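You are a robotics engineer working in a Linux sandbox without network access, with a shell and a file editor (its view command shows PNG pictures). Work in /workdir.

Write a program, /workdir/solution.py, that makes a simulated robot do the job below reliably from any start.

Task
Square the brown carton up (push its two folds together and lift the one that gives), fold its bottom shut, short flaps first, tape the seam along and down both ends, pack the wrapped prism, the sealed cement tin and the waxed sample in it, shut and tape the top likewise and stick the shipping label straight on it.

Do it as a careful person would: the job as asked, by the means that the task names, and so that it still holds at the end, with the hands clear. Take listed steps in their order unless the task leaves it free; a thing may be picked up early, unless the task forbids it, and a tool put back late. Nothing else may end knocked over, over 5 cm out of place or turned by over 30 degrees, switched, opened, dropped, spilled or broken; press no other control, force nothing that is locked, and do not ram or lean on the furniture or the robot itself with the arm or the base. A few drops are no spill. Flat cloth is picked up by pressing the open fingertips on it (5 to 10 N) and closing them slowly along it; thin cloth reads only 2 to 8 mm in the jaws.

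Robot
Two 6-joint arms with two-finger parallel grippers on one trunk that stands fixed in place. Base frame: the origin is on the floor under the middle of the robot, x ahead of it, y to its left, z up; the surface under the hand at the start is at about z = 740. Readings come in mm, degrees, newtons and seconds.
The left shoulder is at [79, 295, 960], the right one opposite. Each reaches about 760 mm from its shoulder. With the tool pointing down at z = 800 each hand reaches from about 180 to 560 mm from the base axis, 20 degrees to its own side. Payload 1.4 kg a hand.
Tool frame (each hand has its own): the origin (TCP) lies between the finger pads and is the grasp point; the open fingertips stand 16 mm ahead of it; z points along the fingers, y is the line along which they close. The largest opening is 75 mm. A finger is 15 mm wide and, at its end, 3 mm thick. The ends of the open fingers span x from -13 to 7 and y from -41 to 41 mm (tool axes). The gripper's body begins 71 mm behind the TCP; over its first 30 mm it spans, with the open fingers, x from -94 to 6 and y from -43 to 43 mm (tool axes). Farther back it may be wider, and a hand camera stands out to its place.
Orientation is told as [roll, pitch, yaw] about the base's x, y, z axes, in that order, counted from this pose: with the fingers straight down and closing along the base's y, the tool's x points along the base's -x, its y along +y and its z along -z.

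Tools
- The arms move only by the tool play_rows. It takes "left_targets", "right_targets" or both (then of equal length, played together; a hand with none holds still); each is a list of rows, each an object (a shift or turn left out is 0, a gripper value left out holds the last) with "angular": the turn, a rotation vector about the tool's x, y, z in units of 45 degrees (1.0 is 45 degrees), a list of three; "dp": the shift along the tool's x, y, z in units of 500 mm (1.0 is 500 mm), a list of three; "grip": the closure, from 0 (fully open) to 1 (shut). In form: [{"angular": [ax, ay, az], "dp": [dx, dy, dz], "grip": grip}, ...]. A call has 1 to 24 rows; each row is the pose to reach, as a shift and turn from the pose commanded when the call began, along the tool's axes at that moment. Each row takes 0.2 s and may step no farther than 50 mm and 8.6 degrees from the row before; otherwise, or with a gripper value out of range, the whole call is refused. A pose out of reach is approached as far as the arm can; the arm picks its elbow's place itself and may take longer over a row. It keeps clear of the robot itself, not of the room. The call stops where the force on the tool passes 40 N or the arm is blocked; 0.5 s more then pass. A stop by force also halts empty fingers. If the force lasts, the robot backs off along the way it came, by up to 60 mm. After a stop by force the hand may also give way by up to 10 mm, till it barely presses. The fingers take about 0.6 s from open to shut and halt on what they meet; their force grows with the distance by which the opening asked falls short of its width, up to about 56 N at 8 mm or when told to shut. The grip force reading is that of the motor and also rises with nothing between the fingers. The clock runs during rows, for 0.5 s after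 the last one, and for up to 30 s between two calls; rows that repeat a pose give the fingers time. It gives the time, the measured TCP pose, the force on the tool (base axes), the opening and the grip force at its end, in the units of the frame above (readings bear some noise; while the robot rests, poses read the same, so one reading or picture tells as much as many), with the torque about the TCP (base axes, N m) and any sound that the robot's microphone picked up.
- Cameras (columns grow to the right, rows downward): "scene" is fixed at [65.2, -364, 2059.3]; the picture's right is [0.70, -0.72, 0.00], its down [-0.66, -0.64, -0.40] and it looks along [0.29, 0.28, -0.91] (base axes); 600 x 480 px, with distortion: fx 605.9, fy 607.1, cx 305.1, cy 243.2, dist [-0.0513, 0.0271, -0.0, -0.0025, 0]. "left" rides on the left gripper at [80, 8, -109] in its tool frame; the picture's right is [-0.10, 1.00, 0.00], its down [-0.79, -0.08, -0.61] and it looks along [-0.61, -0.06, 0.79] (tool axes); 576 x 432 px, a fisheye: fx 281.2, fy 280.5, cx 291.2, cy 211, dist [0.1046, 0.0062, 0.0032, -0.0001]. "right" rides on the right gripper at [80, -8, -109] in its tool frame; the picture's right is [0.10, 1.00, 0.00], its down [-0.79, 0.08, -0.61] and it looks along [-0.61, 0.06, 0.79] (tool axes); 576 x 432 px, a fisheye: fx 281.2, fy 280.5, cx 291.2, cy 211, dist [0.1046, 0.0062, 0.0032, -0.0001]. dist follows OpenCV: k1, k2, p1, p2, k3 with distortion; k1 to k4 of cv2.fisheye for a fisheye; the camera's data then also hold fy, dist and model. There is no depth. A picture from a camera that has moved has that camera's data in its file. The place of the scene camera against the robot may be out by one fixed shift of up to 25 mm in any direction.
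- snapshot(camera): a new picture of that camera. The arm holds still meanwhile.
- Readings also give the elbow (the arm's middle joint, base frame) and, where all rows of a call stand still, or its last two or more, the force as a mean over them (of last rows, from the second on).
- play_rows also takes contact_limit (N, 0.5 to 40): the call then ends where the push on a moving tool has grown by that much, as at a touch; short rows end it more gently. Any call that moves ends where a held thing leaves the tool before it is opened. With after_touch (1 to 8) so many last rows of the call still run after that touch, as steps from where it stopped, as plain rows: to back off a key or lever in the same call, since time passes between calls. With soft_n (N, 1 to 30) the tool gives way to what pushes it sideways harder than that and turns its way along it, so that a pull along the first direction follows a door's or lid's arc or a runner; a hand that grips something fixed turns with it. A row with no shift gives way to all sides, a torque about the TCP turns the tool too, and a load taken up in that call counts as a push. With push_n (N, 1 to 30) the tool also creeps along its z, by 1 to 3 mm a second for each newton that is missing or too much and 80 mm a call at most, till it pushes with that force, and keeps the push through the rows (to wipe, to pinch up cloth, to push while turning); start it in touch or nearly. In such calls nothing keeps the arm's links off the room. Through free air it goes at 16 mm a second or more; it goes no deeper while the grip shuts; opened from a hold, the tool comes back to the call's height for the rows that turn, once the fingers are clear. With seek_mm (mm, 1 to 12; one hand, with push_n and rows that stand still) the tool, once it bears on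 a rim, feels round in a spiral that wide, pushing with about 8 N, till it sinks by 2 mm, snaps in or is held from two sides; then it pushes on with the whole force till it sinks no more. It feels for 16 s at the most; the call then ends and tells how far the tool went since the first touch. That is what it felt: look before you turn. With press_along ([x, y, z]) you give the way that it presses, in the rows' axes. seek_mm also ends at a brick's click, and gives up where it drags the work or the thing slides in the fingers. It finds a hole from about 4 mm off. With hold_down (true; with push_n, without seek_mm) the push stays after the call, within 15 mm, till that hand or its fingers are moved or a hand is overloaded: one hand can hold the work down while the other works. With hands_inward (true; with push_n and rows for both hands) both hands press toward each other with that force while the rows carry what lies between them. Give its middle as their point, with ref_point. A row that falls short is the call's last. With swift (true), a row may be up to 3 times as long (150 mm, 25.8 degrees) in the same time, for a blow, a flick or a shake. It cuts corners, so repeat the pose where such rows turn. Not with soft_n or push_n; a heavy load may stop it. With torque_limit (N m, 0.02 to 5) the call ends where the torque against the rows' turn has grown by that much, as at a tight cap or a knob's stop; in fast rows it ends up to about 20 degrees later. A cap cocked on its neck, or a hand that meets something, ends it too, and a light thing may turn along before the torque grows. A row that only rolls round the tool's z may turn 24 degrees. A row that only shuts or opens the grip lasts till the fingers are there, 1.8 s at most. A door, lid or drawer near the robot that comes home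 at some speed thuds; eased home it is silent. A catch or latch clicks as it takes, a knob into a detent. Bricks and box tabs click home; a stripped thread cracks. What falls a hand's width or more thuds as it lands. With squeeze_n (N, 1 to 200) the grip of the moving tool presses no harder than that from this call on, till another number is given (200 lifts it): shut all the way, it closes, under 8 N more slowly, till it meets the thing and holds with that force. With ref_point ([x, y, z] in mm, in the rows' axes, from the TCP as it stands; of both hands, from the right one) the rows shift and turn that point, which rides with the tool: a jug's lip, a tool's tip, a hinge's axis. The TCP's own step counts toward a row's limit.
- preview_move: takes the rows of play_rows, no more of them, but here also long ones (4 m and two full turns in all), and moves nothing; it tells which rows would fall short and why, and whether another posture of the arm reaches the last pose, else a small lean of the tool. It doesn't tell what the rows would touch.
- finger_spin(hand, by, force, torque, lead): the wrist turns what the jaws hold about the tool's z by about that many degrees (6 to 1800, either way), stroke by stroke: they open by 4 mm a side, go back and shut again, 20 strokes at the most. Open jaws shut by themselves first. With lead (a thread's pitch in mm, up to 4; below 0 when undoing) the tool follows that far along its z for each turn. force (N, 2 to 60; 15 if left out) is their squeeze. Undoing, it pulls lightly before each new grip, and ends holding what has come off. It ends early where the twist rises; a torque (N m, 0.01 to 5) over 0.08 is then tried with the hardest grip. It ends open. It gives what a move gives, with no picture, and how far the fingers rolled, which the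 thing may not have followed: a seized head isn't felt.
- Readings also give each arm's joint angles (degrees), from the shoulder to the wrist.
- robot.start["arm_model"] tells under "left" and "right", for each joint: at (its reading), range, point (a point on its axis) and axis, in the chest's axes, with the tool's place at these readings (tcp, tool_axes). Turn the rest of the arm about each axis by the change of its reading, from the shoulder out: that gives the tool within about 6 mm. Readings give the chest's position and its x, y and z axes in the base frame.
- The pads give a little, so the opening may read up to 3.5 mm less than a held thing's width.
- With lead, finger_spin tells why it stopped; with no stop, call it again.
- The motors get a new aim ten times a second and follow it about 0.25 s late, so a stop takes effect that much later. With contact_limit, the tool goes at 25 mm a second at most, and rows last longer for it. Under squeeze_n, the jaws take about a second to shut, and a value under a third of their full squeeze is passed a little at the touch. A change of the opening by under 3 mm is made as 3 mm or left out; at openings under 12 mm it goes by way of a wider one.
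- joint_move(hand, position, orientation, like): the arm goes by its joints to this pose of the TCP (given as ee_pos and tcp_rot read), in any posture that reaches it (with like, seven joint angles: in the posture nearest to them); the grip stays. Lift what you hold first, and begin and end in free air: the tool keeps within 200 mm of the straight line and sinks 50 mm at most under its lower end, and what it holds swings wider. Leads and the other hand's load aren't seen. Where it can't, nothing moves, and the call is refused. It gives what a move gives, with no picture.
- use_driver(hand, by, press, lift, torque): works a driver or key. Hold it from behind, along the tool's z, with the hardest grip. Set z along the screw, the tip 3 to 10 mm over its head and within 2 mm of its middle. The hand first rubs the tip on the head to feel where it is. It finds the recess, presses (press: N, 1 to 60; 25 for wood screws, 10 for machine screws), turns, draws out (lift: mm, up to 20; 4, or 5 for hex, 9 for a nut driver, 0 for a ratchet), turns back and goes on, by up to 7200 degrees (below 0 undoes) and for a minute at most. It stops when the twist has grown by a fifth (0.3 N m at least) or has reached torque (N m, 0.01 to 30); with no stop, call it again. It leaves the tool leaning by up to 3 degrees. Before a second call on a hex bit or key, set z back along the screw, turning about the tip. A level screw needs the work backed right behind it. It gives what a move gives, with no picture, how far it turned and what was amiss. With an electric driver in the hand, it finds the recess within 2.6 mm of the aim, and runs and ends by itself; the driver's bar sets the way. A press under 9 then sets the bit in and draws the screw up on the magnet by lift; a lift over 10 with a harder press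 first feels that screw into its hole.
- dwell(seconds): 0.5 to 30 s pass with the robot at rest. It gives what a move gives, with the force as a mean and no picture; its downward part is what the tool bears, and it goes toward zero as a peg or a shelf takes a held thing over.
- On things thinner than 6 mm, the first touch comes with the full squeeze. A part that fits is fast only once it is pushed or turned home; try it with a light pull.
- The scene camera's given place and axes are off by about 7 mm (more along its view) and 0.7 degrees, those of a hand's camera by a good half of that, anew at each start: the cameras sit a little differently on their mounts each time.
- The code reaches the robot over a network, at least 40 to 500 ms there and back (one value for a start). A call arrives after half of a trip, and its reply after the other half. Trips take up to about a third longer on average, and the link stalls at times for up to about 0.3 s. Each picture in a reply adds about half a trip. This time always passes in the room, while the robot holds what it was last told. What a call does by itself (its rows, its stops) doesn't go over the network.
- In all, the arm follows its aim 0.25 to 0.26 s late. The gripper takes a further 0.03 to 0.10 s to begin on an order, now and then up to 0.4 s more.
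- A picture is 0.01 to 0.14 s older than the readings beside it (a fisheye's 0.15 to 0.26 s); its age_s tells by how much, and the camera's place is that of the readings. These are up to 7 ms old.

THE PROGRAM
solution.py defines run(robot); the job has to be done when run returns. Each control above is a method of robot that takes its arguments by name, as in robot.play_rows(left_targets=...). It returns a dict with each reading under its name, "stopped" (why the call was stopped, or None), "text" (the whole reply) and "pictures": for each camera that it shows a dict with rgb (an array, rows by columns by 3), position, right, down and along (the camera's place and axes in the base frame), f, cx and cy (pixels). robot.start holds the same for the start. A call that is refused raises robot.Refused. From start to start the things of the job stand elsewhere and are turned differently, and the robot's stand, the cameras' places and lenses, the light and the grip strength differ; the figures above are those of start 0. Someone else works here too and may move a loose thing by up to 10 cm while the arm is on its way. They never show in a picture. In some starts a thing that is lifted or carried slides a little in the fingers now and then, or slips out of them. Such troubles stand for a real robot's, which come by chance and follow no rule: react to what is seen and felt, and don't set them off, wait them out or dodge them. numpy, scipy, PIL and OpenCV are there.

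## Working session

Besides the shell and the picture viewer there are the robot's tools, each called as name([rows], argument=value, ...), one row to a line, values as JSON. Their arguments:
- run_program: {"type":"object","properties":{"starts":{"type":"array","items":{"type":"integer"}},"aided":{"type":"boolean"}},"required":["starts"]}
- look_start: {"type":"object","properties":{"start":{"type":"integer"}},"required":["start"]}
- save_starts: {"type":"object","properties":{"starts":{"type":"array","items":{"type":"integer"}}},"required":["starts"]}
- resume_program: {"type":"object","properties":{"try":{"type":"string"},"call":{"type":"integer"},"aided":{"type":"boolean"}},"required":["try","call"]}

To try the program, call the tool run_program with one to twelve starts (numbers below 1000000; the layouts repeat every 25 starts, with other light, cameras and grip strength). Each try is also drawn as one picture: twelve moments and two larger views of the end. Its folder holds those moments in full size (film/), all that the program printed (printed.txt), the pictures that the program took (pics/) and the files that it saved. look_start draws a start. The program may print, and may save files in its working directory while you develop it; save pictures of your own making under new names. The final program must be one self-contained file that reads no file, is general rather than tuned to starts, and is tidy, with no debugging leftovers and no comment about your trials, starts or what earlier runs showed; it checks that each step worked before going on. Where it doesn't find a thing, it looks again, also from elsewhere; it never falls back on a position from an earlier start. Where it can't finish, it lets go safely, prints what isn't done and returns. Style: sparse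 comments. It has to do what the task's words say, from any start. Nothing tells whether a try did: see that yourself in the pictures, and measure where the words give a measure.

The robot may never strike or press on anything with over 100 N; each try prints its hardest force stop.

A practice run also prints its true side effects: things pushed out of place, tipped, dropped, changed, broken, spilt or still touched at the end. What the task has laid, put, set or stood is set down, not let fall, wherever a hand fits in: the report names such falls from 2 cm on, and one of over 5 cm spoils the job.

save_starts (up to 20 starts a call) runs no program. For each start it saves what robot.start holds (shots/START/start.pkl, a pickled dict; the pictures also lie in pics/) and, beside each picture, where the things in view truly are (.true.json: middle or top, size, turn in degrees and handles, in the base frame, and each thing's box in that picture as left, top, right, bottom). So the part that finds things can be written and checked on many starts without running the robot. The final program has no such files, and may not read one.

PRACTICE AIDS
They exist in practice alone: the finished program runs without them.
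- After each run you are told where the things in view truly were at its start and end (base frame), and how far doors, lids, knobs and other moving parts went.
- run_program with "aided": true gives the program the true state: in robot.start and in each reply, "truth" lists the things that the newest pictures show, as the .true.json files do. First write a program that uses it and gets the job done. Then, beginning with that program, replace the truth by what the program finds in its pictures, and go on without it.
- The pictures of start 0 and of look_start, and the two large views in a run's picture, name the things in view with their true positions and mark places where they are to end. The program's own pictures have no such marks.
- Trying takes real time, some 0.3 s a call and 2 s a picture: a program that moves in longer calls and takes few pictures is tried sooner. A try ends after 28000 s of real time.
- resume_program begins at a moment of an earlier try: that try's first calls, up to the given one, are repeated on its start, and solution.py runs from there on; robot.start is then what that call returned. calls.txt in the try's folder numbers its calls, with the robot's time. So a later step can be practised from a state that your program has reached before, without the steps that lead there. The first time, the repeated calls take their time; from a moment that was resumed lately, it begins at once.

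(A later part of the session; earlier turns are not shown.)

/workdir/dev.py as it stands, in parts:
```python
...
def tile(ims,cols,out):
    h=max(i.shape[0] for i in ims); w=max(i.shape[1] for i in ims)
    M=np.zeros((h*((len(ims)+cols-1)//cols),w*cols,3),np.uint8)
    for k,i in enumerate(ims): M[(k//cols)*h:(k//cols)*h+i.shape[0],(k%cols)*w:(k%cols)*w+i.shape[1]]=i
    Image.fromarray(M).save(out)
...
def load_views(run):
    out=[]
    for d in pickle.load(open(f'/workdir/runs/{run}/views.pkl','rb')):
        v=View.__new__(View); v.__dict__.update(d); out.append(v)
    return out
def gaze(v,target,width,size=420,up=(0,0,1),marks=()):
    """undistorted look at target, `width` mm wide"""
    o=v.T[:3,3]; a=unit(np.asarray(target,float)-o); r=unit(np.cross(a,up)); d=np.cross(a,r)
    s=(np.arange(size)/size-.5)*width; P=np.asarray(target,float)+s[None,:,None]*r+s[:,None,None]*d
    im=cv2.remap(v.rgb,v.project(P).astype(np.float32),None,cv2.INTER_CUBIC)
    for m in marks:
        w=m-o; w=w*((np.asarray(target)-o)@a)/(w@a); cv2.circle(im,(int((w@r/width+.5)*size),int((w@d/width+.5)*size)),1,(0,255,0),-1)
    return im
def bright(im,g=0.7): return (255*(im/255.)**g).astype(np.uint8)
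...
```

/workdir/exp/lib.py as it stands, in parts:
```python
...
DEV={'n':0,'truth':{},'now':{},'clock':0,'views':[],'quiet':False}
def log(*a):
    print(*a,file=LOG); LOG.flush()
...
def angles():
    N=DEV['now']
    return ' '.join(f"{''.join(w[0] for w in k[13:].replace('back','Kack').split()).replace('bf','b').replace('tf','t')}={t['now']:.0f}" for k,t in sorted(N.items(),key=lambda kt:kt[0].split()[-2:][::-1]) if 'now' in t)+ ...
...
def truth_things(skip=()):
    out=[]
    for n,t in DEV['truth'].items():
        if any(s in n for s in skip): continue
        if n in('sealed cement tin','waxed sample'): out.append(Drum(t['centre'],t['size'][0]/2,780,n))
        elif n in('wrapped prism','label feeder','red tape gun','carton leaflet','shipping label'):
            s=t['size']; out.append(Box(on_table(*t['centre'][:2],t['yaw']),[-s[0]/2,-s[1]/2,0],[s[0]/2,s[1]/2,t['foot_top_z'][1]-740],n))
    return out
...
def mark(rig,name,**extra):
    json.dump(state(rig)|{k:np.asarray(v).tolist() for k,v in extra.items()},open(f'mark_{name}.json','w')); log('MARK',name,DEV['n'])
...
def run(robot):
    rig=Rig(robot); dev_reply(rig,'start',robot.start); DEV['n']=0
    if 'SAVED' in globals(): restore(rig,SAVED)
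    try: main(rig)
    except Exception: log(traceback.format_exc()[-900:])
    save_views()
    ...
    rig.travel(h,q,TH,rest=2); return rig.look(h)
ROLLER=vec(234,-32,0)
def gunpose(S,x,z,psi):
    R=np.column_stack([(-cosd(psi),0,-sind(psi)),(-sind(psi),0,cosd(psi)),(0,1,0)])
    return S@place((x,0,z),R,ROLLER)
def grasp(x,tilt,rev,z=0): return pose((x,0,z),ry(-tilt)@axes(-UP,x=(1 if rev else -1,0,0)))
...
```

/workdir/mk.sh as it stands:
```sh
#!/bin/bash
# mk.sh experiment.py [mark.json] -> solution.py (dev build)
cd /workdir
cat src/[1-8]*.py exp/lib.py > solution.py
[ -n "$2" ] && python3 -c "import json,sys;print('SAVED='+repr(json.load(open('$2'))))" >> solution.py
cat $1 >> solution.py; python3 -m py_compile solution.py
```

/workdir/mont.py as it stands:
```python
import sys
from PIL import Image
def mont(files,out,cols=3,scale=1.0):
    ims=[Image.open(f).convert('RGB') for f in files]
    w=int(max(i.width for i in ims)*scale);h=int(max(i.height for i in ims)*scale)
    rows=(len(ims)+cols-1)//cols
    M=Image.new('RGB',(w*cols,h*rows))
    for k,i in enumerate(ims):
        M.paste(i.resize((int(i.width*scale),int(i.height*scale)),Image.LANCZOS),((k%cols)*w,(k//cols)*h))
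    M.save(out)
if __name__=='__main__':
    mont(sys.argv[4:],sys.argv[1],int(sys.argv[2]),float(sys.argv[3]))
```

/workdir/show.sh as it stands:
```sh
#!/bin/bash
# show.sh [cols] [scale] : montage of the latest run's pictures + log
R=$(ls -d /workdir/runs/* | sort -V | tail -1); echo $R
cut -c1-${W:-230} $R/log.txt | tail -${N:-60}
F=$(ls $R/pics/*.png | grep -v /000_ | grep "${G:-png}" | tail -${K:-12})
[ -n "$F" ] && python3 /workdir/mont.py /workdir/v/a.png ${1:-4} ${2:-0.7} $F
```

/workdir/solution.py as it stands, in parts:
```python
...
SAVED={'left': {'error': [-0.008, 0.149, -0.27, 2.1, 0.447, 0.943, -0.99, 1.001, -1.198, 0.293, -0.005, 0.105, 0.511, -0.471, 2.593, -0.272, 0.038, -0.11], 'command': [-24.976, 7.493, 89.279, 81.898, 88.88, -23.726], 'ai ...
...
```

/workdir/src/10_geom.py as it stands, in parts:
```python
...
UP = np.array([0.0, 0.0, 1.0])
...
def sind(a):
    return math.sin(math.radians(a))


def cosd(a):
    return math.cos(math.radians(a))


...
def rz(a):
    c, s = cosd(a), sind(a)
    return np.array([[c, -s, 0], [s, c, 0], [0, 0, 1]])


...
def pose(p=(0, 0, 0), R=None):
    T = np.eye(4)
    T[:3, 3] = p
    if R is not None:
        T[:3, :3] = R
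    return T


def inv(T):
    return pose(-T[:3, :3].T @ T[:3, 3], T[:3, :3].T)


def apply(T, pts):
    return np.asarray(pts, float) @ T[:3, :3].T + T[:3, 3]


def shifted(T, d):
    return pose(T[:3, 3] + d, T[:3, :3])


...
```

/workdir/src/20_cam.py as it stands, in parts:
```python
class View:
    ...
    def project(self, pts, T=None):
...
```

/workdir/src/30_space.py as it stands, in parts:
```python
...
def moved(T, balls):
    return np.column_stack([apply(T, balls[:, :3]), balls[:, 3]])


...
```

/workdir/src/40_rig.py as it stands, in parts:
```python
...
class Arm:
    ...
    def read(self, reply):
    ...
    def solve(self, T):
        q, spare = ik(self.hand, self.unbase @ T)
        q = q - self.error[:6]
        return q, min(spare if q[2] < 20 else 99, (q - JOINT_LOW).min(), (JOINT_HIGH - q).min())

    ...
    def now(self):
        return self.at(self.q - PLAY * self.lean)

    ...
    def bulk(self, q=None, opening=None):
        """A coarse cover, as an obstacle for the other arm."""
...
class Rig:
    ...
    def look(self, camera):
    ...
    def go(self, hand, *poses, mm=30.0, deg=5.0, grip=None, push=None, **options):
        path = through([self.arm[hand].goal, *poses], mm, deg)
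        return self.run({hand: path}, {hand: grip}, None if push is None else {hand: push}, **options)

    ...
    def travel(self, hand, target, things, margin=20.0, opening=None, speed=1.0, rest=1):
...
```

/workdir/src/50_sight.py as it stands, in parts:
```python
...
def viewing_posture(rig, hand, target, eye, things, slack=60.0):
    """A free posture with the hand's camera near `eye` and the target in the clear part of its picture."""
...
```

resume_program(try="020_start3", call=50, aided=true)

```text
start 3: the program ran to its end; ended at 136 s after 14 calls; force stops 0; side effects: ship gun is still touched; picture: runs/021_start3/film.png
truly, at the start (base frame, mm): brown carton middle [462.0, -30.0, 742.0], turned -95.0 degrees; wrapped prism middle [276.0, 168.0, 760.0], turned 108.0 degrees; brown carton inside top [418.0, -26.0, 818.0], turned -95.0 degrees; sealed cement tin middle [375.0, 173.0, 760.0], turned 152.0 degrees; waxed sample middle [329.0, 332.0, 760.0], turned 135.0 degrees; shipping label middle [459.0, 256.0, 815.0], turned -72.0 degrees; brown carton left bottom flap middle [381.0, 13.0, 748.0], turned to 0.0 degrees (shut 90.0, open 0.0); brown carton front bottom flap middle [373.0, -22.0, 742.0], turned to 0.0 degrees (shut 90.0, open 0.0); label feeder middle [484.0, 264.0, 777.0], turned -72.0 degrees; brown carton back bottom flap middle [359.0, -171.0, 751.0], turned to 0.0 degrees (shut 90.0, open 0.0); brown carton left wall middle [465.0, 5.0, 748.0], turned to 2.0 degrees (shut 90.0, open 0.0); brown carton back wall middle [448.0, -180.0, 751.0], turned to 178.0 degrees (shut 90.0, open 0.0); brown carton left top flap middle [550.0, -4.0, 748.0], turned to 0.0 degrees (shut 90.0, open 0.0); brown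 carton front top flap middle [550.0, -39.0, 742.0], turned to 0.0 degrees (shut 90.0, open 0.0); brown carton back top flap middle [536.0, -188.0, 751.0], turned to 0.0 degrees (shut 90.0, open 0.0)
truly, at the end (base frame, mm): brown carton middle [462.0, -30.0, 742.0], turned -95.0 degrees; wrapped prism middle [276.0, 168.0, 760.0], turned 108.0 degrees; brown carton inside top [418.0, -26.0, 818.0], turned -95.0 degrees; sealed cement tin middle [375.0, 173.0, 760.0], turned 152.0 degrees; waxed sample middle [329.0, 332.0, 760.0], turned 135.0 degrees; shipping label middle [459.0, 256.0, 815.0], turned -72.0 degrees; red tape gun middle [459.0, -92.0, 968.0], turned -96.0 degrees; brown carton left wall middle [465.0, 5.0, 748.0], turned to 2.0 degrees (shut 90.0, open 0.0); brown carton left top flap middle [550.0, -4.0, 748.0], turned to 0.0 degrees (shut 90.0, open 0.0); brown carton front top flap middle [550.0, -39.0, 742.0], turned to 0.0 degrees (shut 90.0, open 0.0); brown carton left bottom flap middle [381.0, 13.0, 748.0], turned to 0.0 degrees (shut 90.0, open 0.0); brown carton front bottom flap middle [373.0, -22.0, 742.0], turned to 0.0 degrees (shut 90.0, open 0.0); brown carton back wall middle [448.0, -180.0, 751.0], turned to 178.0 degrees (shut 90.0, open 0.0); brown carton back top flap middle [536.0, -188.0, 751.0], turned to 0.0 degrees (shut 90.0, open 0.0); brown carton back bottom flap middle [359.0, -171.0, 751.0], turned to 0.0 degrees (shut 90.0, open 0.0); carton leaflet middle [773.0, 46.0, 873.0], turned -64.0 degrees
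truly, parts that move: brown carton left bottom flap turns from 90 (shut) to 0 (open) degrees: 0 at the start, 0 to 0 on the way, 0 at the end; brown carton front bottom flap turns from 90 (shut) to 0 (open) degrees: 0 at the start, 0 to 0 on the way, 0 at the end; brown carton back bottom flap turns from 90 (shut) to 0 (open) degrees: 0 at the start, 0 to 0 on the way, 0 at the end; brown carton left wall turns from 90 (shut) to 0 (open) degrees: 2 at the start, 2 to 2 on the way, 2 at the end; brown carton back wall turns from 90 (shut) to 0 (open) degrees: 178 at the start, 178 to 178 on the way, 178 at the end; brown carton left top flap turns from 90 (shut) to 0 (open) degrees: 0 at the start, 0 to 0 on the way, 0 at the end; brown carton front top flap turns from 90 (shut) to 0 (open) degrees: 0 at the start, 0 to 0 on the way, 0 at the end; brown carton back top flap turns from 90 (shut) to 0 (open) degrees: 0 at the start, 0 to 0 on the way, 0 at the end
```

```bash
cd /workdir && ./show.sh 3 0.9
```

```text
/workdir/runs/021_start3
51 t106 r [ 530 -464 858] e[ -5.1 -0.8 -22.7]/3.0 F[-1 1 -5] o21.9 g54 
(array([ 2. , 38.9, 72.6, 70.4, 89.8, 79. ]), np.float64(17.60389845873955))
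52 t110 r [ 480 -244 891] e[ 0.7 -2.4 -1.3]/0.6 F[ 4 0 -4] o21.9 g54 
53 t114 l [486 -36 937] e[-1.6 -1.2 -0.9]/0.5 F[-4 2 -1] o75.0 g0 
54 snap left Kb=0 lb=0 fb=0 Kt=0 lt=0 ft=0 Kw=178 lw=2 
red tape gun centre=[456.0, -208.0, 899.0] yaw=100.0 tilt=1 foot_top_z=[868.0, 930.0] handles=[[490.0, -297.0, 900.0]] [ 490.2 -298.3  899.2]
55 t118 l [479 -33 942] e[ 1.9 1.9 -4.8]/0.6 F[ 4 -2 0] o75.0 g0 
56 snap left Kb=0 lb=0 fb=0 Kt=0 lt=0 ft=0 Kw=178 lw=2 [462.0, -30.0, 742.0] -95.0 0
red tape gun centre=[456.0, -208.0, 899.0] yaw=100.0 tilt=1 foot_top_z=[868.0, 930.0] handles=[[490.0, -297.0, 900.0]] [ 490.2 -298.3  899.2]
57 t123 l [483 -41 947] e[0.7 1.6 2.2]/0.5 F[-3 2 -1] o75.0 g0 
58 snap left Kb=0 lb=0 fb=0 Kt=0 lt=0 ft=0 Kw=178 lw=2 
red tape gun centre=[456.0, -208.0, 899.0] yaw=100.0 tilt=1 foot_top_z=[868.0, 930.0] handles=[[490.0, -297.0, 900.0]] [ 490.2 -298.3  899.2]
(array([ 48.9,  21.3, 122.9, -52.1, 138.9, -22.4]), np.float64(35.86473836593216))
59 t127 r [ 472 -119 953] e[-0.6 -0 -2.5]/1.0 F[ 3 2 -4] o21.9 g55 
60 t131 r [ 488 -113 1009] e[ 20.3 -84.1 6.8]/18.0 F[ 9 -19 -2] o21.9 g54 
61 t134 l [480 -13 903] e[43.6 73.3 38.4]/61.9 F[2 6 0] o74.7 g0 ['left hand out of reach, approached as far as the arm can: row 13 (row 13: the arm would meet the other arm; short by 12.0 mm and 6.0 degrees)']
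62 snap left lb=0 fb=0 Kb=0 lt=0 ft=0 Kt=0 Kw=178 lw=2 [462.0, -30.0, 742.0] -95.0 0
red tape gun centre=[459.0, -92.0, 968.0] yaw=-96.0 tilt=91 foot_top_z=[802.0, 1134.0] handles=[[465.0, -43.0, 1049.0]] [ 466.9  -40.4 1053.1]
63 t136 l [479 -15 904] e[-10.9 61.8 66.1]/78.8 F[1 6 1] o74.7 g0 ['left hand out of reach, approached as far as the arm can: row 1 (row 1: the arm would meet the other arm; short by 15.0 mm and 7.0 degrees)']
64 snap left lb=0 fb=0 Kb=0 lt=0 ft=0 Kt=0 Kw=178 lw=2 [462.0, -30.0, 742.0] -95.0 0
red tape gun centre=[459.0, -92.0, 968.0] yaw=-96.0 tilt=91 foot_top_z=[802.0, 1134.0] handles=[[465.0, -43.0, 1049.0]] [ 466.9  -40.1 1053.1]
MARK upright 64
```

View /workdir/v/a.png

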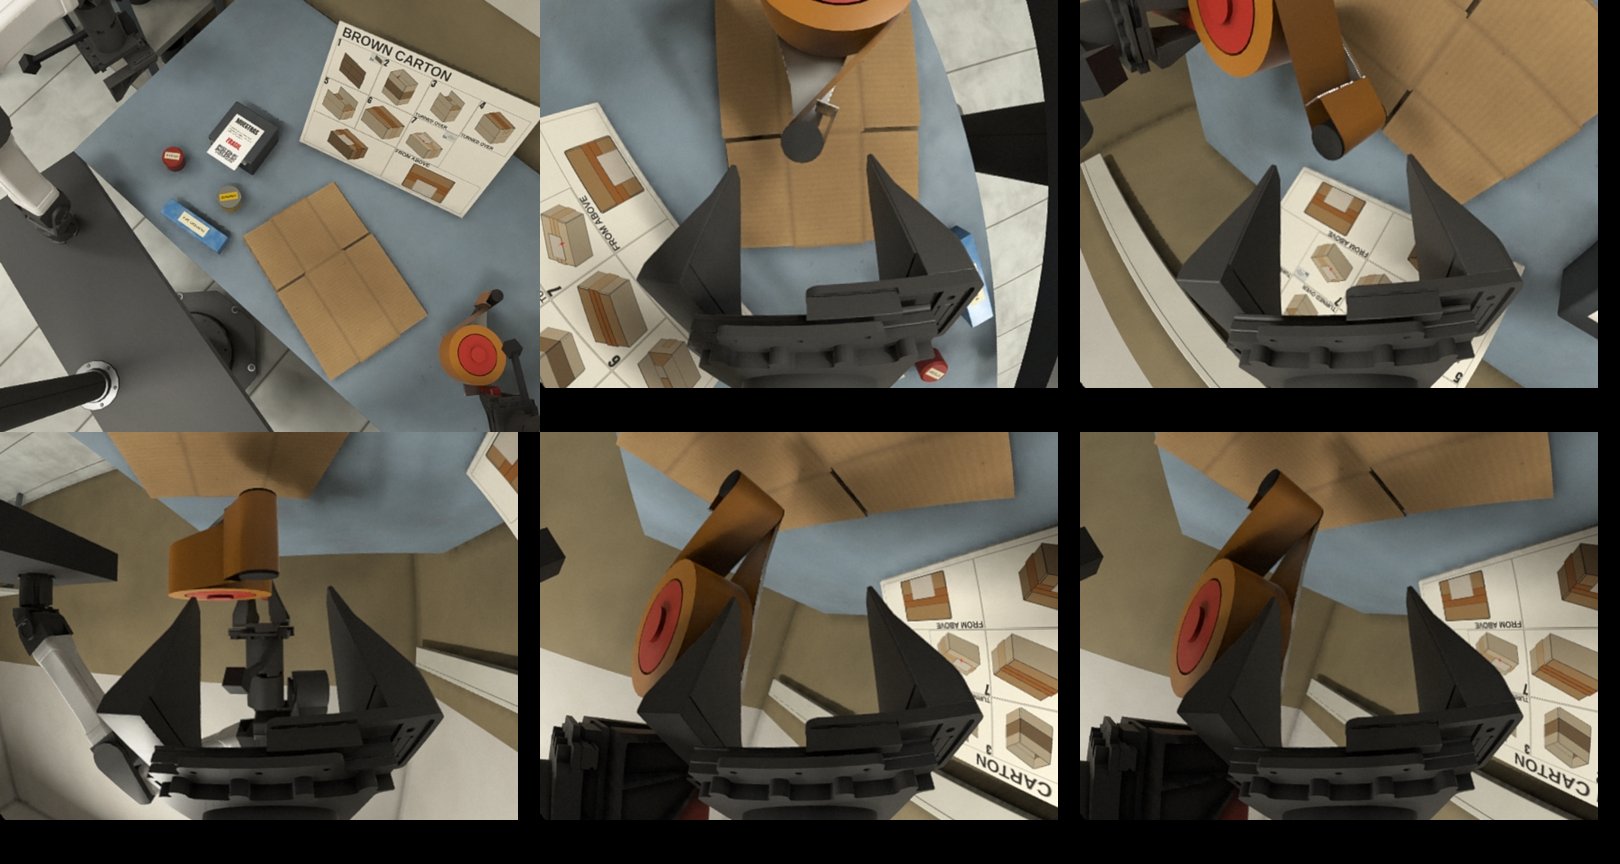

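```bash
cd /workdir && cat > exp/z.py <<'EOF'
exec(open('/workdir/dev.py').read())
V=load_views('021_start3'); G=pose((490,-297,900),rz(100))
ims=[]
for v in V[:3]:
    marks=[apply(G,p) for p in ((234,-32,25),(234,-32,-25))]
    ims.append(bright(gaze(v,apply(G,(215,-25,0)),130,520,up=(0,0,1) if v is not V[0] else G[:3,1],marks=marks)))
v=V[0]; s=np.arange(520)/4
X,Y=np.meshgrid(140+s,40-s); P=apply(G,np.stack([X,Y,X*0+25],-1))
im=bright(cv2.remap(v.rgb,v.project(P).astype(np.float32),None,cv2.INTER_CUBIC)); im[::40,:]//=2; im[:,::40]//=2; ims.append(im)
tile(ims,2,'/workdir/v/a.png')
EOF
python3 exp/z.py
```

```text
(no output)
```

View /workdir/v/a.png

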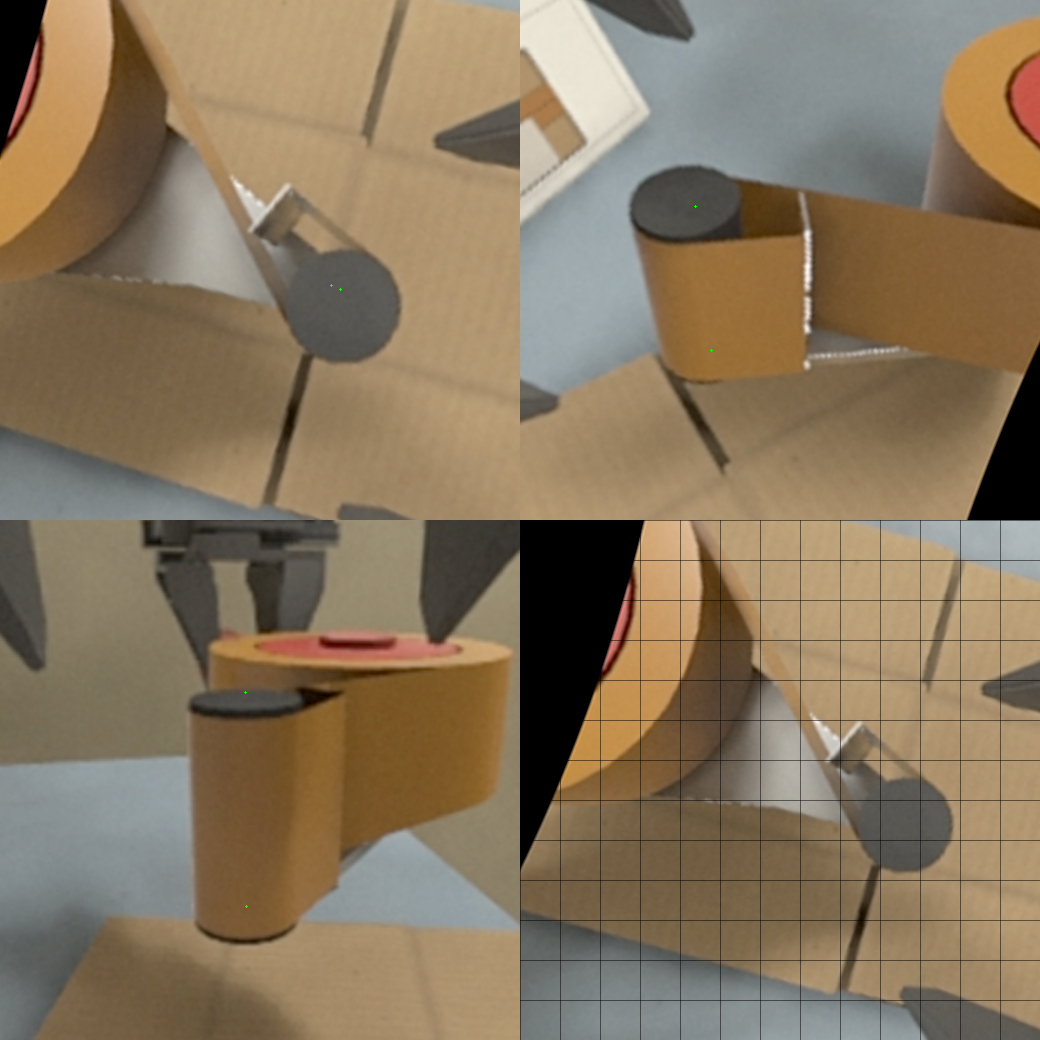

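```bash
cd /workdir && sed -i 's/ROLLER=vec(234,-32,0)/ROLLER=vec(236,-35,0)/' exp/lib.py && cat > exp/e10.py <<'EOF'
def main(rig):
    C=np.array(SAVED['C']); h='right'; a=rig.arm[h]
    g=grasp(55,0,1,-8); a.weight=(4.2,apply(inv(g),(115,15,0)))
    TH=truth_things(('gun',))
    S=pose((450,-200,753),rz(90)); P=lambda x,z,psi:gunpose(S,x,z,psi)@g
    rig.go(h,shifted(a.goal,UP*100),P(-40,90,70),mm=25,rest=2)
    q=viewing_posture(rig,'left',apply(S,(10,0,10)),apply(S,(130,190,90)),TH,30); rig.travel('left',q,TH); rig.look('left')
    mark(rig,'over',C=C)
    def where(): log('   roller',apply(inv(S)@a.now@inv(g),ROLLER),'F',a.force,a.moment.round(2).tolist(),[k for k in DEV['now'] if 'tape' in k])
    rig.go(h,P(-40,25,70),mm=15); rig.go(h,P(-40,10,70),mm=4,rest=3); rig.look('left'); where()
    rig.go(h,P(0,10,70),mm=5,push=-UP*2,rest=3); rig.look('left'); where()
    rig.go(h,P(50,10,70),mm=5,push=-UP*5,rest=3); rig.look('left'); where()
    rig.go(h,P(100,10,70),mm=5,push=-UP*9,rest=3); rig.look('left'); where()
    mark(rig,'laid',C=C)
    rig.go(h,P(120,50,70),mm=5,rest=3); rig.look('left'); where()
    rig.look('scene'); rig.look('right')
EOF
./mk.sh exp/e10.py exp/m3_up.json
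```

```text
(no output)
```

resume_program(try="020_start3", call=50, aided=true)

```text
start 3: the program ran to its end; ended at 134 s after 17 calls; force stops 0; side effects: ship gun is still touched; picture: runs/022_start3/film.png
truly, at the start (base frame, mm): brown carton middle [462.0, -30.0, 742.0], turned -95.0 degrees; wrapped prism middle [276.0, 168.0, 760.0], turned 108.0 degrees; brown carton inside top [418.0, -26.0, 818.0], turned -95.0 degrees; sealed cement tin middle [375.0, 173.0, 760.0], turned 152.0 degrees; waxed sample middle [329.0, 332.0, 760.0], turned 135.0 degrees; shipping label middle [459.0, 256.0, 815.0], turned -72.0 degrees; brown carton left bottom flap middle [381.0, 13.0, 748.0], turned to 0.0 degrees (shut 90.0, open 0.0); brown carton front bottom flap middle [373.0, -22.0, 742.0], turned to 0.0 degrees (shut 90.0, open 0.0); label feeder middle [484.0, 264.0, 777.0], turned -72.0 degrees; brown carton back bottom flap middle [359.0, -171.0, 751.0], turned to 0.0 degrees (shut 90.0, open 0.0); brown carton left wall middle [465.0, 5.0, 748.0], turned to 2.0 degrees (shut 90.0, open 0.0); brown carton back wall middle [448.0, -180.0, 751.0], turned to 178.0 degrees (shut 90.0, open 0.0); brown carton left top flap middle [550.0, -4.0, 748.0], turned to 0.0 degrees (shut 90.0, open 0.0); brown carton front top flap middle [550.0, -39.0, 742.0], turned to 0.0 degrees (shut 90.0, open 0.0); brown carton back top flap middle [536.0, -188.0, 751.0], turned to 0.0 degrees (shut 90.0, open 0.0)
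truly, at the end (base frame, mm): brown carton middle [462.0, -31.0, 746.0], turned -95.0 degrees; wrapped prism middle [276.0, 168.0, 760.0], turned 108.0 degrees; sealed cement tin middle [375.0, 173.0, 760.0], turned 152.0 degrees; waxed sample middle [329.0, 332.0, 760.0], turned 135.0 degrees; shipping label middle [459.0, 256.0, 815.0], turned -72.0 degrees; red tape gun middle [450.0, -186.0, 913.0], turned -95.0 degrees; brown carton back bottom flap middle [359.0, -172.0, 749.0], turned to 0.0 degrees (shut 90.0, open 0.0); brown carton back wall middle [448.0, -180.0, 749.0], turned to 178.0 degrees (shut 90.0, open 0.0); brown carton front bottom flap middle [373.0, -22.0, 746.0], turned to -0.0 degrees (shut 90.0, open 0.0); brown carton right bottom flap middle [360.0, -207.0, 742.0], turned to 0.0 degrees (shut 90.0, open 0.0); brown carton left bottom flap middle [381.0, 12.0, 753.0], turned to 0.0 degrees (shut 90.0, open 0.0); brown carton left wall middle [465.0, 4.0, 753.0], turned to 2.0 degrees (shut 90.0, open 0.0); brown carton back top flap middle [536.0, -188.0, 749.0], turned to 0.0 degrees (shut 90.0, open 0.0); brown carton front top flap middle [550.0, -39.0, 746.0], turned to -0.0 degrees (shut 90.0, open 0.0); brown carton left top flap middle [550.0, -4.0, 753.0], turned to 0.0 degrees (shut 90.0, open 0.0); carton leaflet middle [773.0, 46.0, 873.0], turned -64.0 degrees
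truly, parts that move: brown carton left bottom flap turns from 90 (shut) to 0 (open) degrees: 0 at the start, 0 to 0 on the way, 0 at the end; brown carton front bottom flap turns from 90 (shut) to 0 (open) degrees: 0 at the start, 0 to 0 on the way, -0 at the end; brown carton back bottom flap turns from 90 (shut) to 0 (open) degrees: 0 at the start, 0 to 0 on the way, 0 at the end; brown carton left wall turns from 90 (shut) to 0 (open) degrees: 2 at the start, 2 to 2 on the way, 2 at the end; brown carton back wall turns from 90 (shut) to 0 (open) degrees: 178 at the start, 178 to 178 on the way, 178 at the end; brown carton left top flap turns from 90 (shut) to 0 (open) degrees: 0 at the start, 0 to 0 on the way, 0 at the end; brown carton front top flap turns from 90 (shut) to 0 (open) degrees: 0 at the start, 0 to 0 on the way, -0 at the end; brown carton back top flap turns from 90 (shut) to 0 (open) degrees: 0 at the start, 0 to 0 on the way, 0 at the end
```

```bash
cd /workdir && K=8 ./show.sh 4 0.8
```

```text
/workdir/runs/022_start3
!! spare right -28.9 [-23.4  62.   12.9 107.2  89.9  96.6]
51 t109 r [ 500 -349 999] e[-0.5 0.2 -2.3]/1.2 F[ 3 0 -3] o21.9 g54 
52 t114 r [ 459 -211 1023] e[ 1.5 -0.1 -1.7]/0.6 F[ 2 1 -4] o21.9 g54 
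53 t118 l [ 382 -123 825] e[-1.5 -1.4 -1 ]/0.3 F[1 0 1] o75.0 g0 
54 snap left Kb=0 rb=-0 fb=0 lb=0 Kt=0 ft=0 Kw=178 lw=2 rw=2 [462.0, -30.0, 742.0] -95.0 0
MARK over 54
55 t121 r [ 458 -211 958] e[ 0.1 0 -1.7]/0.5 F[-0 0 -3] o21.9 g54 
56 t123 r [ 460 -211 947] e[1.6 0.5 2.3]/0.4 F[ 1 -0 -1] o21.9 g54 
57 snap left Kb=0 rb=0 fb=0 lb=0 Kt=0 ft=0 Kw=178 lw=2 rw=2 [462.0, -31.0, 745.0] -95.0 2
   roller [-39.2  -2.9  12.2] F [ 0.6 -0.3 -1.5] [0.17, 0.0, 0.0] ['red tape gun']
58 t126 r [ 459 -174 947] e[ 1.3 -2.5 2.4]/0.7 F[-2 -2 -1] o21.8 g54 
59 snap left Kb=0 rb=0 fb=-0 lb=0 Kt=0 ft=-0 Kw=178 lw=2 rw=2 [462.0, -31.0, 746.0] -95.0 2
   roller [-4.2 -2.2 12.6] F [-1.7 -1.7 -0.7] [0.15, -0.03, 0.06] ['red tape gun']
60 t129 r [ 461 -153 945] e[ 2.8 -32.2 -0.3]/5.9 F[ 1 -7 3] o21.8 g54 ['right hand out of reach, approached as far as the arm can: row 10 (row 10: the arm would meet the other arm; short by 3.0 mm and 0.0 degrees)']
61 snap left Kb=0 fb=-0 rb=0 lb=0 Kt=0 ft=-0 Kw=178 lw=2 rw=2 [462.0, -31.0, 746.0] -95.0 2
   roller [ 8.1  1.2 11.7] F [ 0.8 -7.   2.7] [-0.15, -0.08, 0.26] ['red tape gun']
62 t131 r [ 461 -153 945] e[ 2.8 -82.3 -0.3]/6.0 F[ 1 -7 2] o21.8 g54 ['right hand out of reach, approached as far as the arm can: row 1 (row 1: the arm would meet the other arm; short by 28.0 mm and 6.0 degrees)']
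63 snap left Kb=0 fb=-0 rb=0 lb=0 Kt=0 ft=-0 Kw=178 lw=2 rw=2 [462.0, -31.0, 746.0] -95.0 2
   roller [ 8.   1.2 11.7] F [ 1.  -6.7  2.4] [-0.17, -0.08, 0.28] ['red tape gun']
MARK laid 63
64 t132 r [ 461 -153 945] e[ 3.3 -101.8 -40.3]/6.1 F[ 2 -6 -2] o21.8 g54 ['right hand out of reach, approached as far as the arm can: row 2 (row 2: the arm would meet the other arm; short by 32.0 mm and 6.0 degrees)']
65 snap left Kb=0 fb=-0 rb=0 lb=0 Kt=0 ft=-0 Kw=178 lw=2 rw=2 [462.0, -31.0, 746.0] -95.0 2
   roller [ 8.3  1.3 11.8] F [ 2.  -5.5 -2.4] [-0.07, -0.1, 0.25] ['red tape gun']
66 snap scene Kb=0 fb=-0 rb=0 lb=0 Kt=0 ft=-0 lt=0 Kw=178 lw=2 rw=2 [462.0, -31.0, 746.0] -95.0 2
67 snap right Kb=0 fb=-0 rb=0 lb=0 Kt=0 ft=-0 lt=0 Kw=178 lw=2 [462.0, -31.0, 746.0] -95.0 2
```

View /workdir/v/a.png

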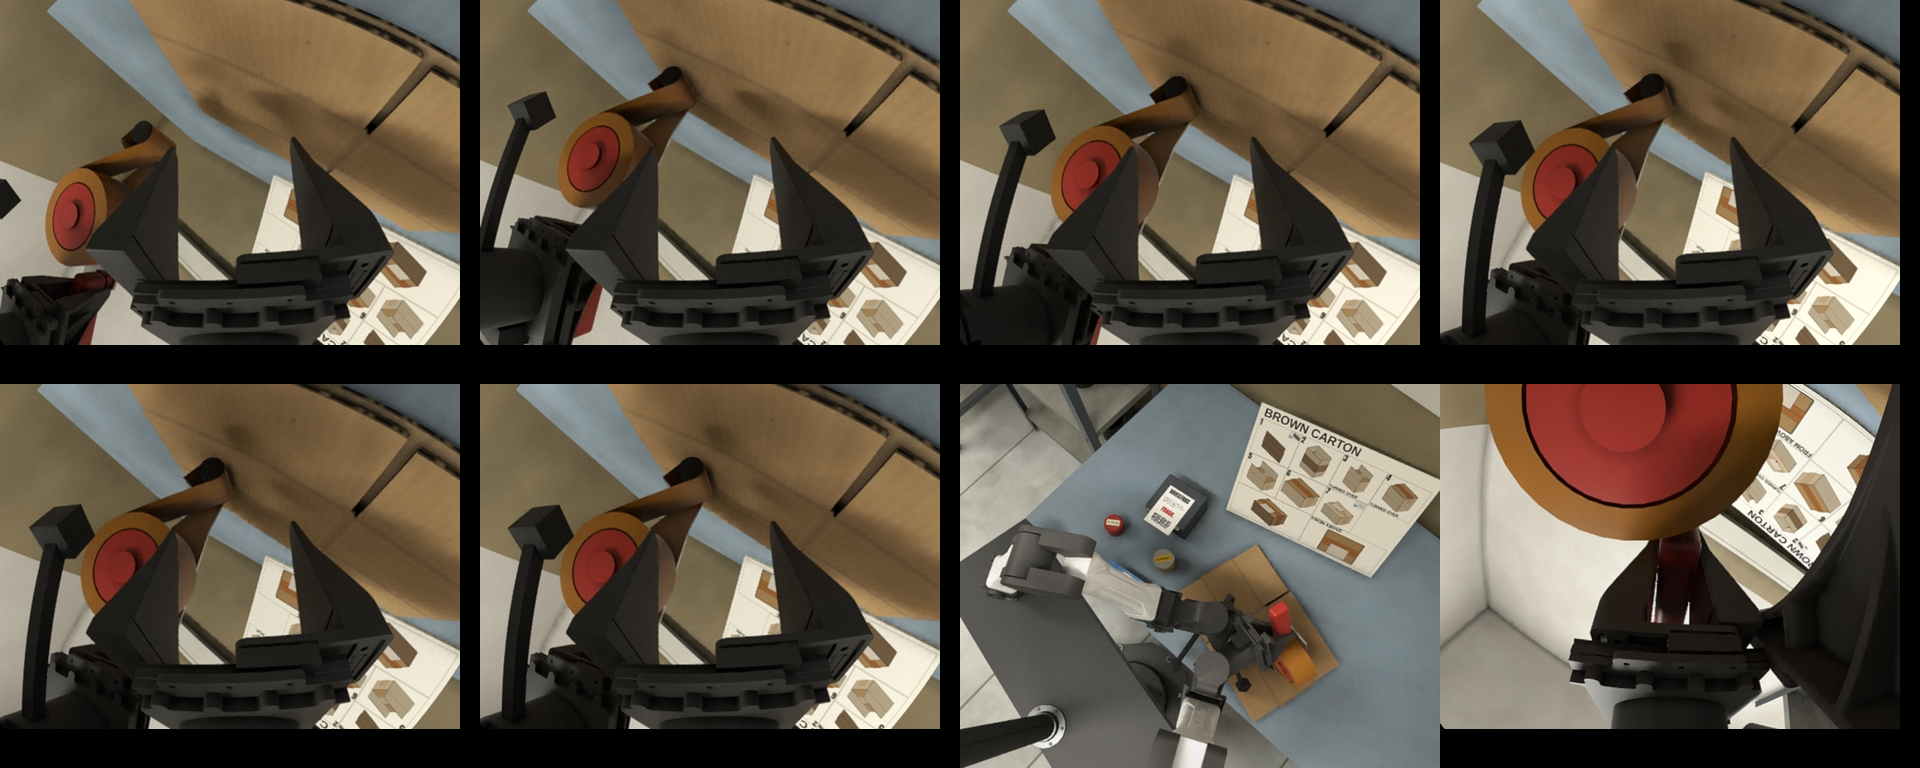

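```bash
cd /workdir && cat >> exp/lib.py <<'EOF'
GUN_BALLS=np.array([(x,0,0,19) for x in(-50,-20,10,40,65)]+[(128+30*cosd(t),26+30*sind(t),0,33) for t in range(0,360,45)]+[(x,y,z,15) for x,y in((236,-35),(215,-20),(190,-15)) for z in(-15,15)],float)
def hold_gun(rig,g):
    a=rig.arm['right']; a.weight=(4.2,apply(inv(g),(115,15,0))); a.load=moved(inv(g),GUN_BALLS)
EOF
cat > exp/e10.py <<'EOF'
def main(rig):
    C=np.array(SAVED['C']); h='right'; a=rig.arm[h]; DEV['quiet']=True
    g=grasp(55,0,1,-8); hold_gun(rig,g)
    TH=truth_things(('gun',))
    S=pose((450,-200,752),rz(90)); P=lambda x,z,psi:gunpose(S,x,z,psi)@g
    rig.travel(h,P(-40,90,85),TH,speed=.7,rest=2)
    fut=[a.bulk(a.solve(P(x,10,85))[0]) for x in(50,130)]
    q=viewing_posture(rig,'left',apply(S,(40,0,30)),apply(S,(340,-40,110)),TH+fut,40); rig.travel('left',q,TH); rig.look('left')
    mark(rig,'over',C=C)
    def where(): log(DEV['n'],'   roller',apply(inv(S)@a.now@inv(g),ROLLER),'F',a.force,a.moment.round(2).tolist(),[k for k in DEV['now'] if 'tape' in k],angles()[-30:])
    rig.go(h,P(-40,25,85),mm=15); rig.go(h,P(-40,10,85),mm=4,rest=3); rig.look('left'); where()
    for x,f in ((0,6),(50,12),(100,20)):
        rig.run({h:[a.aim]},push={h:-UP*f},rest=3)
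        rig.go(h,P(x,10,85),mm=5,push=-UP*f,rest=3); rig.look('left'); where()
    mark(rig,'laid',C=C)
    rig.go(h,P(120,50,85),mm=5,rest=3); rig.look('left'); where()
    rig.look('scene')
EOF
./mk.sh exp/e10.py exp/m3_up.json
```

```text
(no output)
```

resume_program(try="020_start3", call=50, aided=true)

```text
start 3: the program ran to its end; ended at 143 s after 19 calls; force stops 0; side effects: ship gun is still touched; picture: runs/023_start3/film.png
truly, at the start (base frame, mm): brown carton middle [462.0, -30.0, 742.0], turned -95.0 degrees; wrapped prism middle [276.0, 168.0, 760.0], turned 108.0 degrees; brown carton inside top [418.0, -26.0, 818.0], turned -95.0 degrees; sealed cement tin middle [375.0, 173.0, 760.0], turned 152.0 degrees; waxed sample middle [329.0, 332.0, 760.0], turned 135.0 degrees; shipping label middle [459.0, 256.0, 815.0], turned -72.0 degrees; brown carton left bottom flap middle [381.0, 13.0, 748.0], turned to 0.0 degrees (shut 90.0, open 0.0); brown carton front bottom flap middle [373.0, -22.0, 742.0], turned to 0.0 degrees (shut 90.0, open 0.0); label feeder middle [484.0, 264.0, 777.0], turned -72.0 degrees; brown carton back bottom flap middle [359.0, -171.0, 751.0], turned to 0.0 degrees (shut 90.0, open 0.0); brown carton left wall middle [465.0, 5.0, 748.0], turned to 2.0 degrees (shut 90.0, open 0.0); brown carton back wall middle [448.0, -180.0, 751.0], turned to 178.0 degrees (shut 90.0, open 0.0); brown carton left top flap middle [550.0, -4.0, 748.0], turned to 0.0 degrees (shut 90.0, open 0.0); brown carton front top flap middle [550.0, -39.0, 742.0], turned to 0.0 degrees (shut 90.0, open 0.0); brown carton back top flap middle [536.0, -188.0, 751.0], turned to 0.0 degrees (shut 90.0, open 0.0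)
truly, at the end (base frame, mm): brown carton middle [462.0, -30.0, 742.0], turned -95.0 degrees; wrapped prism middle [276.0, 168.0, 760.0], turned 108.0 degrees; brown carton inside top [418.0, -26.0, 818.0], turned -95.0 degrees; sealed cement tin middle [375.0, 173.0, 760.0], turned 152.0 degrees; waxed sample middle [329.0, 332.0, 760.0], turned 135.0 degrees; shipping label middle [459.0, 256.0, 815.0], turned -72.0 degrees; red tape gun middle [449.0, -122.0, 945.0], turned -87.0 degrees; brown carton left wall middle [465.0, 5.0, 748.0], turned to 2.0 degrees (shut 90.0, open 0.0); brown carton left bottom flap middle [381.0, 13.0, 748.0], turned to 0.0 degrees (shut 90.0, open 0.0); brown carton left top flap middle [550.0, -4.0, 748.0], turned to 0.0 degrees (shut 90.0, open 0.0); brown carton front bottom flap middle [373.0, -22.0, 742.0], turned to 0.0 degrees (shut 90.0, open 0.0); brown carton front top flap middle [550.0, -39.0, 742.0], turned to 0.0 degrees (shut 90.0, open 0.0); brown carton back wall middle [448.0, -180.0, 751.0], turned to 178.0 degrees (shut 90.0, open 0.0); brown carton back bottom flap middle [359.0, -171.0, 751.0], turned to 0.0 degrees (shut 90.0, open 0.0); brown carton back top flap middle [536.0, -188.0, 751.0], turned to 0.0 degrees (shut 90.0, open 0.0); label feeder middle [484.0, 264.0, 777.0], turned -72.0 degrees
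truly, parts that move: brown carton left bottom flap turns from 90 (shut) to 0 (open) degrees: 0 at the start, 0 to 0 on the way, 0 at the end; brown carton front bottom flap turns from 90 (shut) to 0 (open) degrees: 0 at the start, 0 to 0 on the way, 0 at the end; brown carton back bottom flap turns from 90 (shut) to 0 (open) degrees: 0 at the start, 0 to 0 on the way, 0 at the end; brown carton left wall turns from 90 (shut) to 0 (open) degrees: 2 at the start, 2 to 2 on the way, 2 at the end; brown carton back wall turns from 90 (shut) to 0 (open) degrees: 178 at the start, 178 to 178 on the way, 178 at the end; brown carton left top flap turns from 90 (shut) to 0 (open) degrees: 0 at the start, 0 to 0 on the way, 0 at the end; brown carton front top flap turns from 90 (shut) to 0 (open) degrees: 0 at the start, 0 to 0 on the way, 0 at the end; brown carton back top flap turns from 90 (shut) to 0 (open) degrees: 0 at the start, 0 to 0 on the way, 0 at the end
```

```bash
cd /workdir && K=6 ./show.sh 3 0.9
```

```text
/workdir/runs/023_start3
MARK over 54
57    roller [-41.5  -4.   13.7] F [ 0.3 -0.6 -1.4] [0.13, 0.07, 0.03] ['red tape gun']  [462.0, -31.0, 746.0] -95.0 2
60    roller [-5.7 -2.7 12.9] F [-1.9 -1.4  4.3] [0.13, 0.22, 0.06] ['red tape gun']  [462.0, -31.0, 746.0] -95.0 2
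63    roller [41.3 -3.7 11.6] F [-0.6 -2.5  9.5] [0.17, 0.11, 0.07] ['red tape gun']  [462.0, -31.0, 746.0] -95.0 2
66    roller [87.4 -4.5  8.4] F [-0.1 -2.5 17.3] [0.11, 0.29, 0.11] ['red tape gun']  [462.0, -30.0, 742.0] -95.0 0
MARK laid 66
68    roller [114.8  -1.2  49.2] F [ 0.3 -0.5 -6.2] [0.17, -0.07, 0.05] ['red tape gun']  [462.0, -30.0, 742.0] -95.0 0
```

View /workdir/v/a.png

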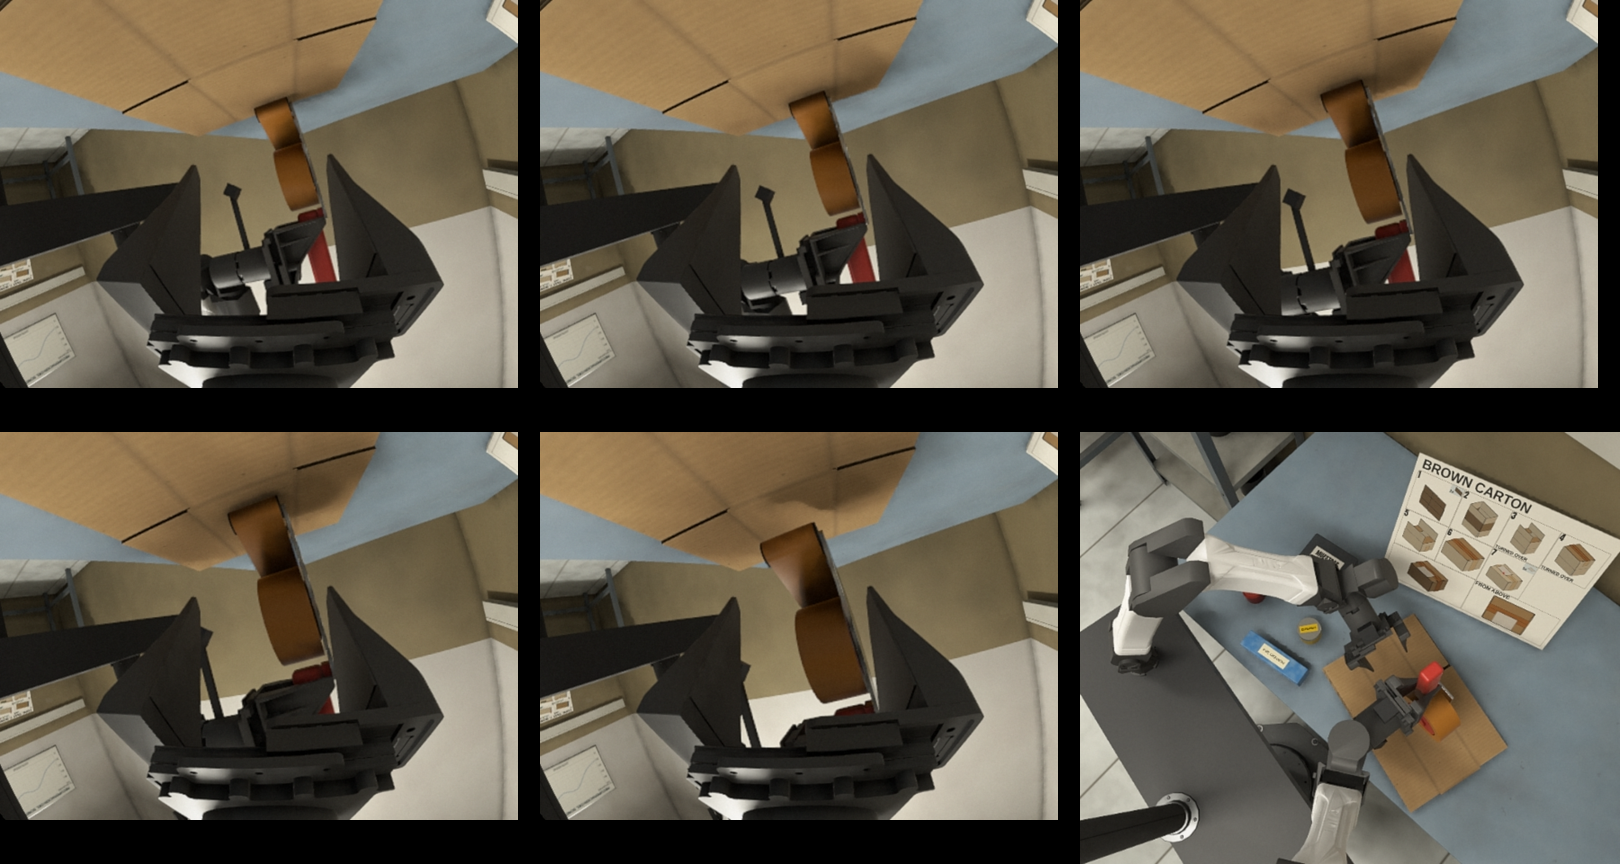

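```bash
cd /workdir && cat > exp/e10.py <<'EOF'
def main(rig):
    C=np.array(SAVED['C']); h='right'; a=rig.arm[h]; DEV['quiet']=True
    g=grasp(55,0,1,-8); hold_gun(rig,g)
    TH=truth_things(('gun',))
    S=C@pose((-35,0,9),rz(-90)); P=lambda x,z,psi:gunpose(S,x,z,psi)@g
    rig.travel(h,P(-10,70,95),TH,speed=.7,rest=2)
    fut=[a.bulk(a.solve(P(x,10,85))[0]) for x in(50,130)]
    q=viewing_posture(rig,'left',apply(S,(20,0,20)),apply(S,(-10,-260,130)),TH+fut,40); rig.travel('left',q,TH); rig.look('left')
    def where(): log(DEV['n'],'   roller',apply(inv(S)@a.now@inv(g),ROLLER),'F',a.force,a.moment.round(2).tolist(),[k for k in DEV['now'] if 'tape' in k],angles()[-30:])
    rig.go(h,P(-10,25,95),mm=15); rig.go(h,P(-10,10,95),mm=4,rest=3); rig.look('left'); where()
    for x,f,psi in ((25,8,95),(60,14,95),(60,10,120)):
        rig.run({h:[a.aim]},push={h:-UP*f},rest=3)
        rig.go(h,P(x,10,psi),mm=5,deg=2,push=-UP*f,rest=3); rig.look('left'); where()
    rig.go(h,P(90,60,95),mm=8,rest=3); rig.look('left'); where()
    rig.look('scene')
EOF
./mk.sh exp/e10.py exp/m3_up.json
```

```text
(no output)
```

resume_program(try="020_start3", call=50, aided=true)

```text
start 3: the program ran to its end; ended at 146 s after 19 calls; force stops 0; side effects: ship gun is still touched; picture: runs/024_start3/film.png
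truly, at the start (base frame, mm): brown carton middle [462.0, -30.0, 742.0], turned -95.0 degrees; wrapped prism middle [276.0, 168.0, 760.0], turned 108.0 degrees; brown carton inside top [418.0, -26.0, 818.0], turned -95.0 degrees; sealed cement tin middle [375.0, 173.0, 760.0], turned 152.0 degrees; waxed sample middle [329.0, 332.0, 760.0], turned 135.0 degrees; shipping label middle [459.0, 256.0, 815.0], turned -72.0 degrees; brown carton left bottom flap middle [381.0, 13.0, 748.0], turned to 0.0 degrees (shut 90.0, open 0.0); brown carton front bottom flap middle [373.0, -22.0, 742.0], turned to 0.0 degrees (shut 90.0, open 0.0); label feeder middle [484.0, 264.0, 777.0], turned -72.0 degrees; brown carton back bottom flap middle [359.0, -171.0, 751.0], turned to 0.0 degrees (shut 90.0, open 0.0); brown carton left wall middle [465.0, 5.0, 748.0], turned to 2.0 degrees (shut 90.0, open 0.0); brown carton back wall middle [448.0, -180.0, 751.0], turned to 178.0 degrees (shut 90.0, open 0.0); brown carton left top flap middle [550.0, -4.0, 748.0], turned to 0.0 degrees (shut 90.0, open 0.0); brown carton front top flap middle [550.0, -39.0, 742.0], turned to 0.0 degrees (shut 90.0, open 0.0); brown carton back top flap middle [536.0, -188.0, 751.0], turned to 0.0 degrees (shut 90.0, open 0.0)
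truly, at the end (base frame, mm): brown carton middle [462.0, -30.0, 742.0], turned -95.0 degrees; wrapped prism middle [276.0, 168.0, 760.0], turned 108.0 degrees; brown carton inside top [417.0, -26.0, 819.0], turned -95.0 degrees; sealed cement tin middle [375.0, 173.0, 760.0], turned 152.0 degrees; waxed sample middle [329.0, 332.0, 760.0], turned 135.0 degrees; shipping label middle [459.0, 256.0, 815.0], turned -72.0 degrees; red tape gun middle [439.0, 5.0, 944.0], turned 174.0 degrees; label feeder middle [484.0, 264.0, 777.0], turned -72.0 degrees; brown carton left wall middle [465.0, 5.0, 748.0], turned to 2.0 degrees (shut 90.0, open 0.0); brown carton left bottom flap middle [381.0, 13.0, 748.0], turned to 0.4 degrees (shut 90.0, open 0.0); brown carton left top flap middle [550.0, -4.0, 748.0], turned to 0.0 degrees (shut 90.0, open 0.0); brown carton front bottom flap middle [373.0, -22.0, 742.0], turned to -0.0 degrees (shut 90.0, open 0.0); brown carton front top flap middle [550.0, -39.0, 742.0], turned to 0.0 degrees (shut 90.0, open 0.0); brown carton back wall middle [448.0, -180.0, 751.0], turned to 178.0 degrees (shut 90.0, open 0.0); brown carton back bottom flap middle [359.0, -171.0, 751.0], turned to 0.0 degrees (shut 90.0, open 0.0); carton leaflet middle [773.0, 46.0, 873.0], turned -64.0 degrees
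truly, parts that move: brown carton left bottom flap turns from 90 (shut) to 0 (open) degrees: 0 at the start, 0 to 0.4 on the way, 0.4 at the end; brown carton front bottom flap turns from 90 (shut) to 0 (open) degrees: 0 at the start, 0 to 0 on the way, -0 at the end; brown carton back bottom flap turns from 90 (shut) to 0 (open) degrees: 0 at the start, 0 to 0 on the way, 0 at the end; brown carton left wall turns from 90 (shut) to 0 (open) degrees: 2 at the start, 2 to 2 on the way, 2 at the end; brown carton back wall turns from 90 (shut) to 0 (open) degrees: 178 at the start, 178 to 178 on the way, 178 at the end; brown carton left top flap turns from 90 (shut) to 0 (open) degrees: 0 at the start, 0 to 0 on the way, 0 at the end; brown carton front top flap turns from 90 (shut) to 0 (open) degrees: 0 at the start, 0 to 0 on the way, 0 at the end; brown carton back top flap turns from 90 (shut) to 0 (open) degrees: 0 at the start, 0 to 0 on the way, 0 at the end
```

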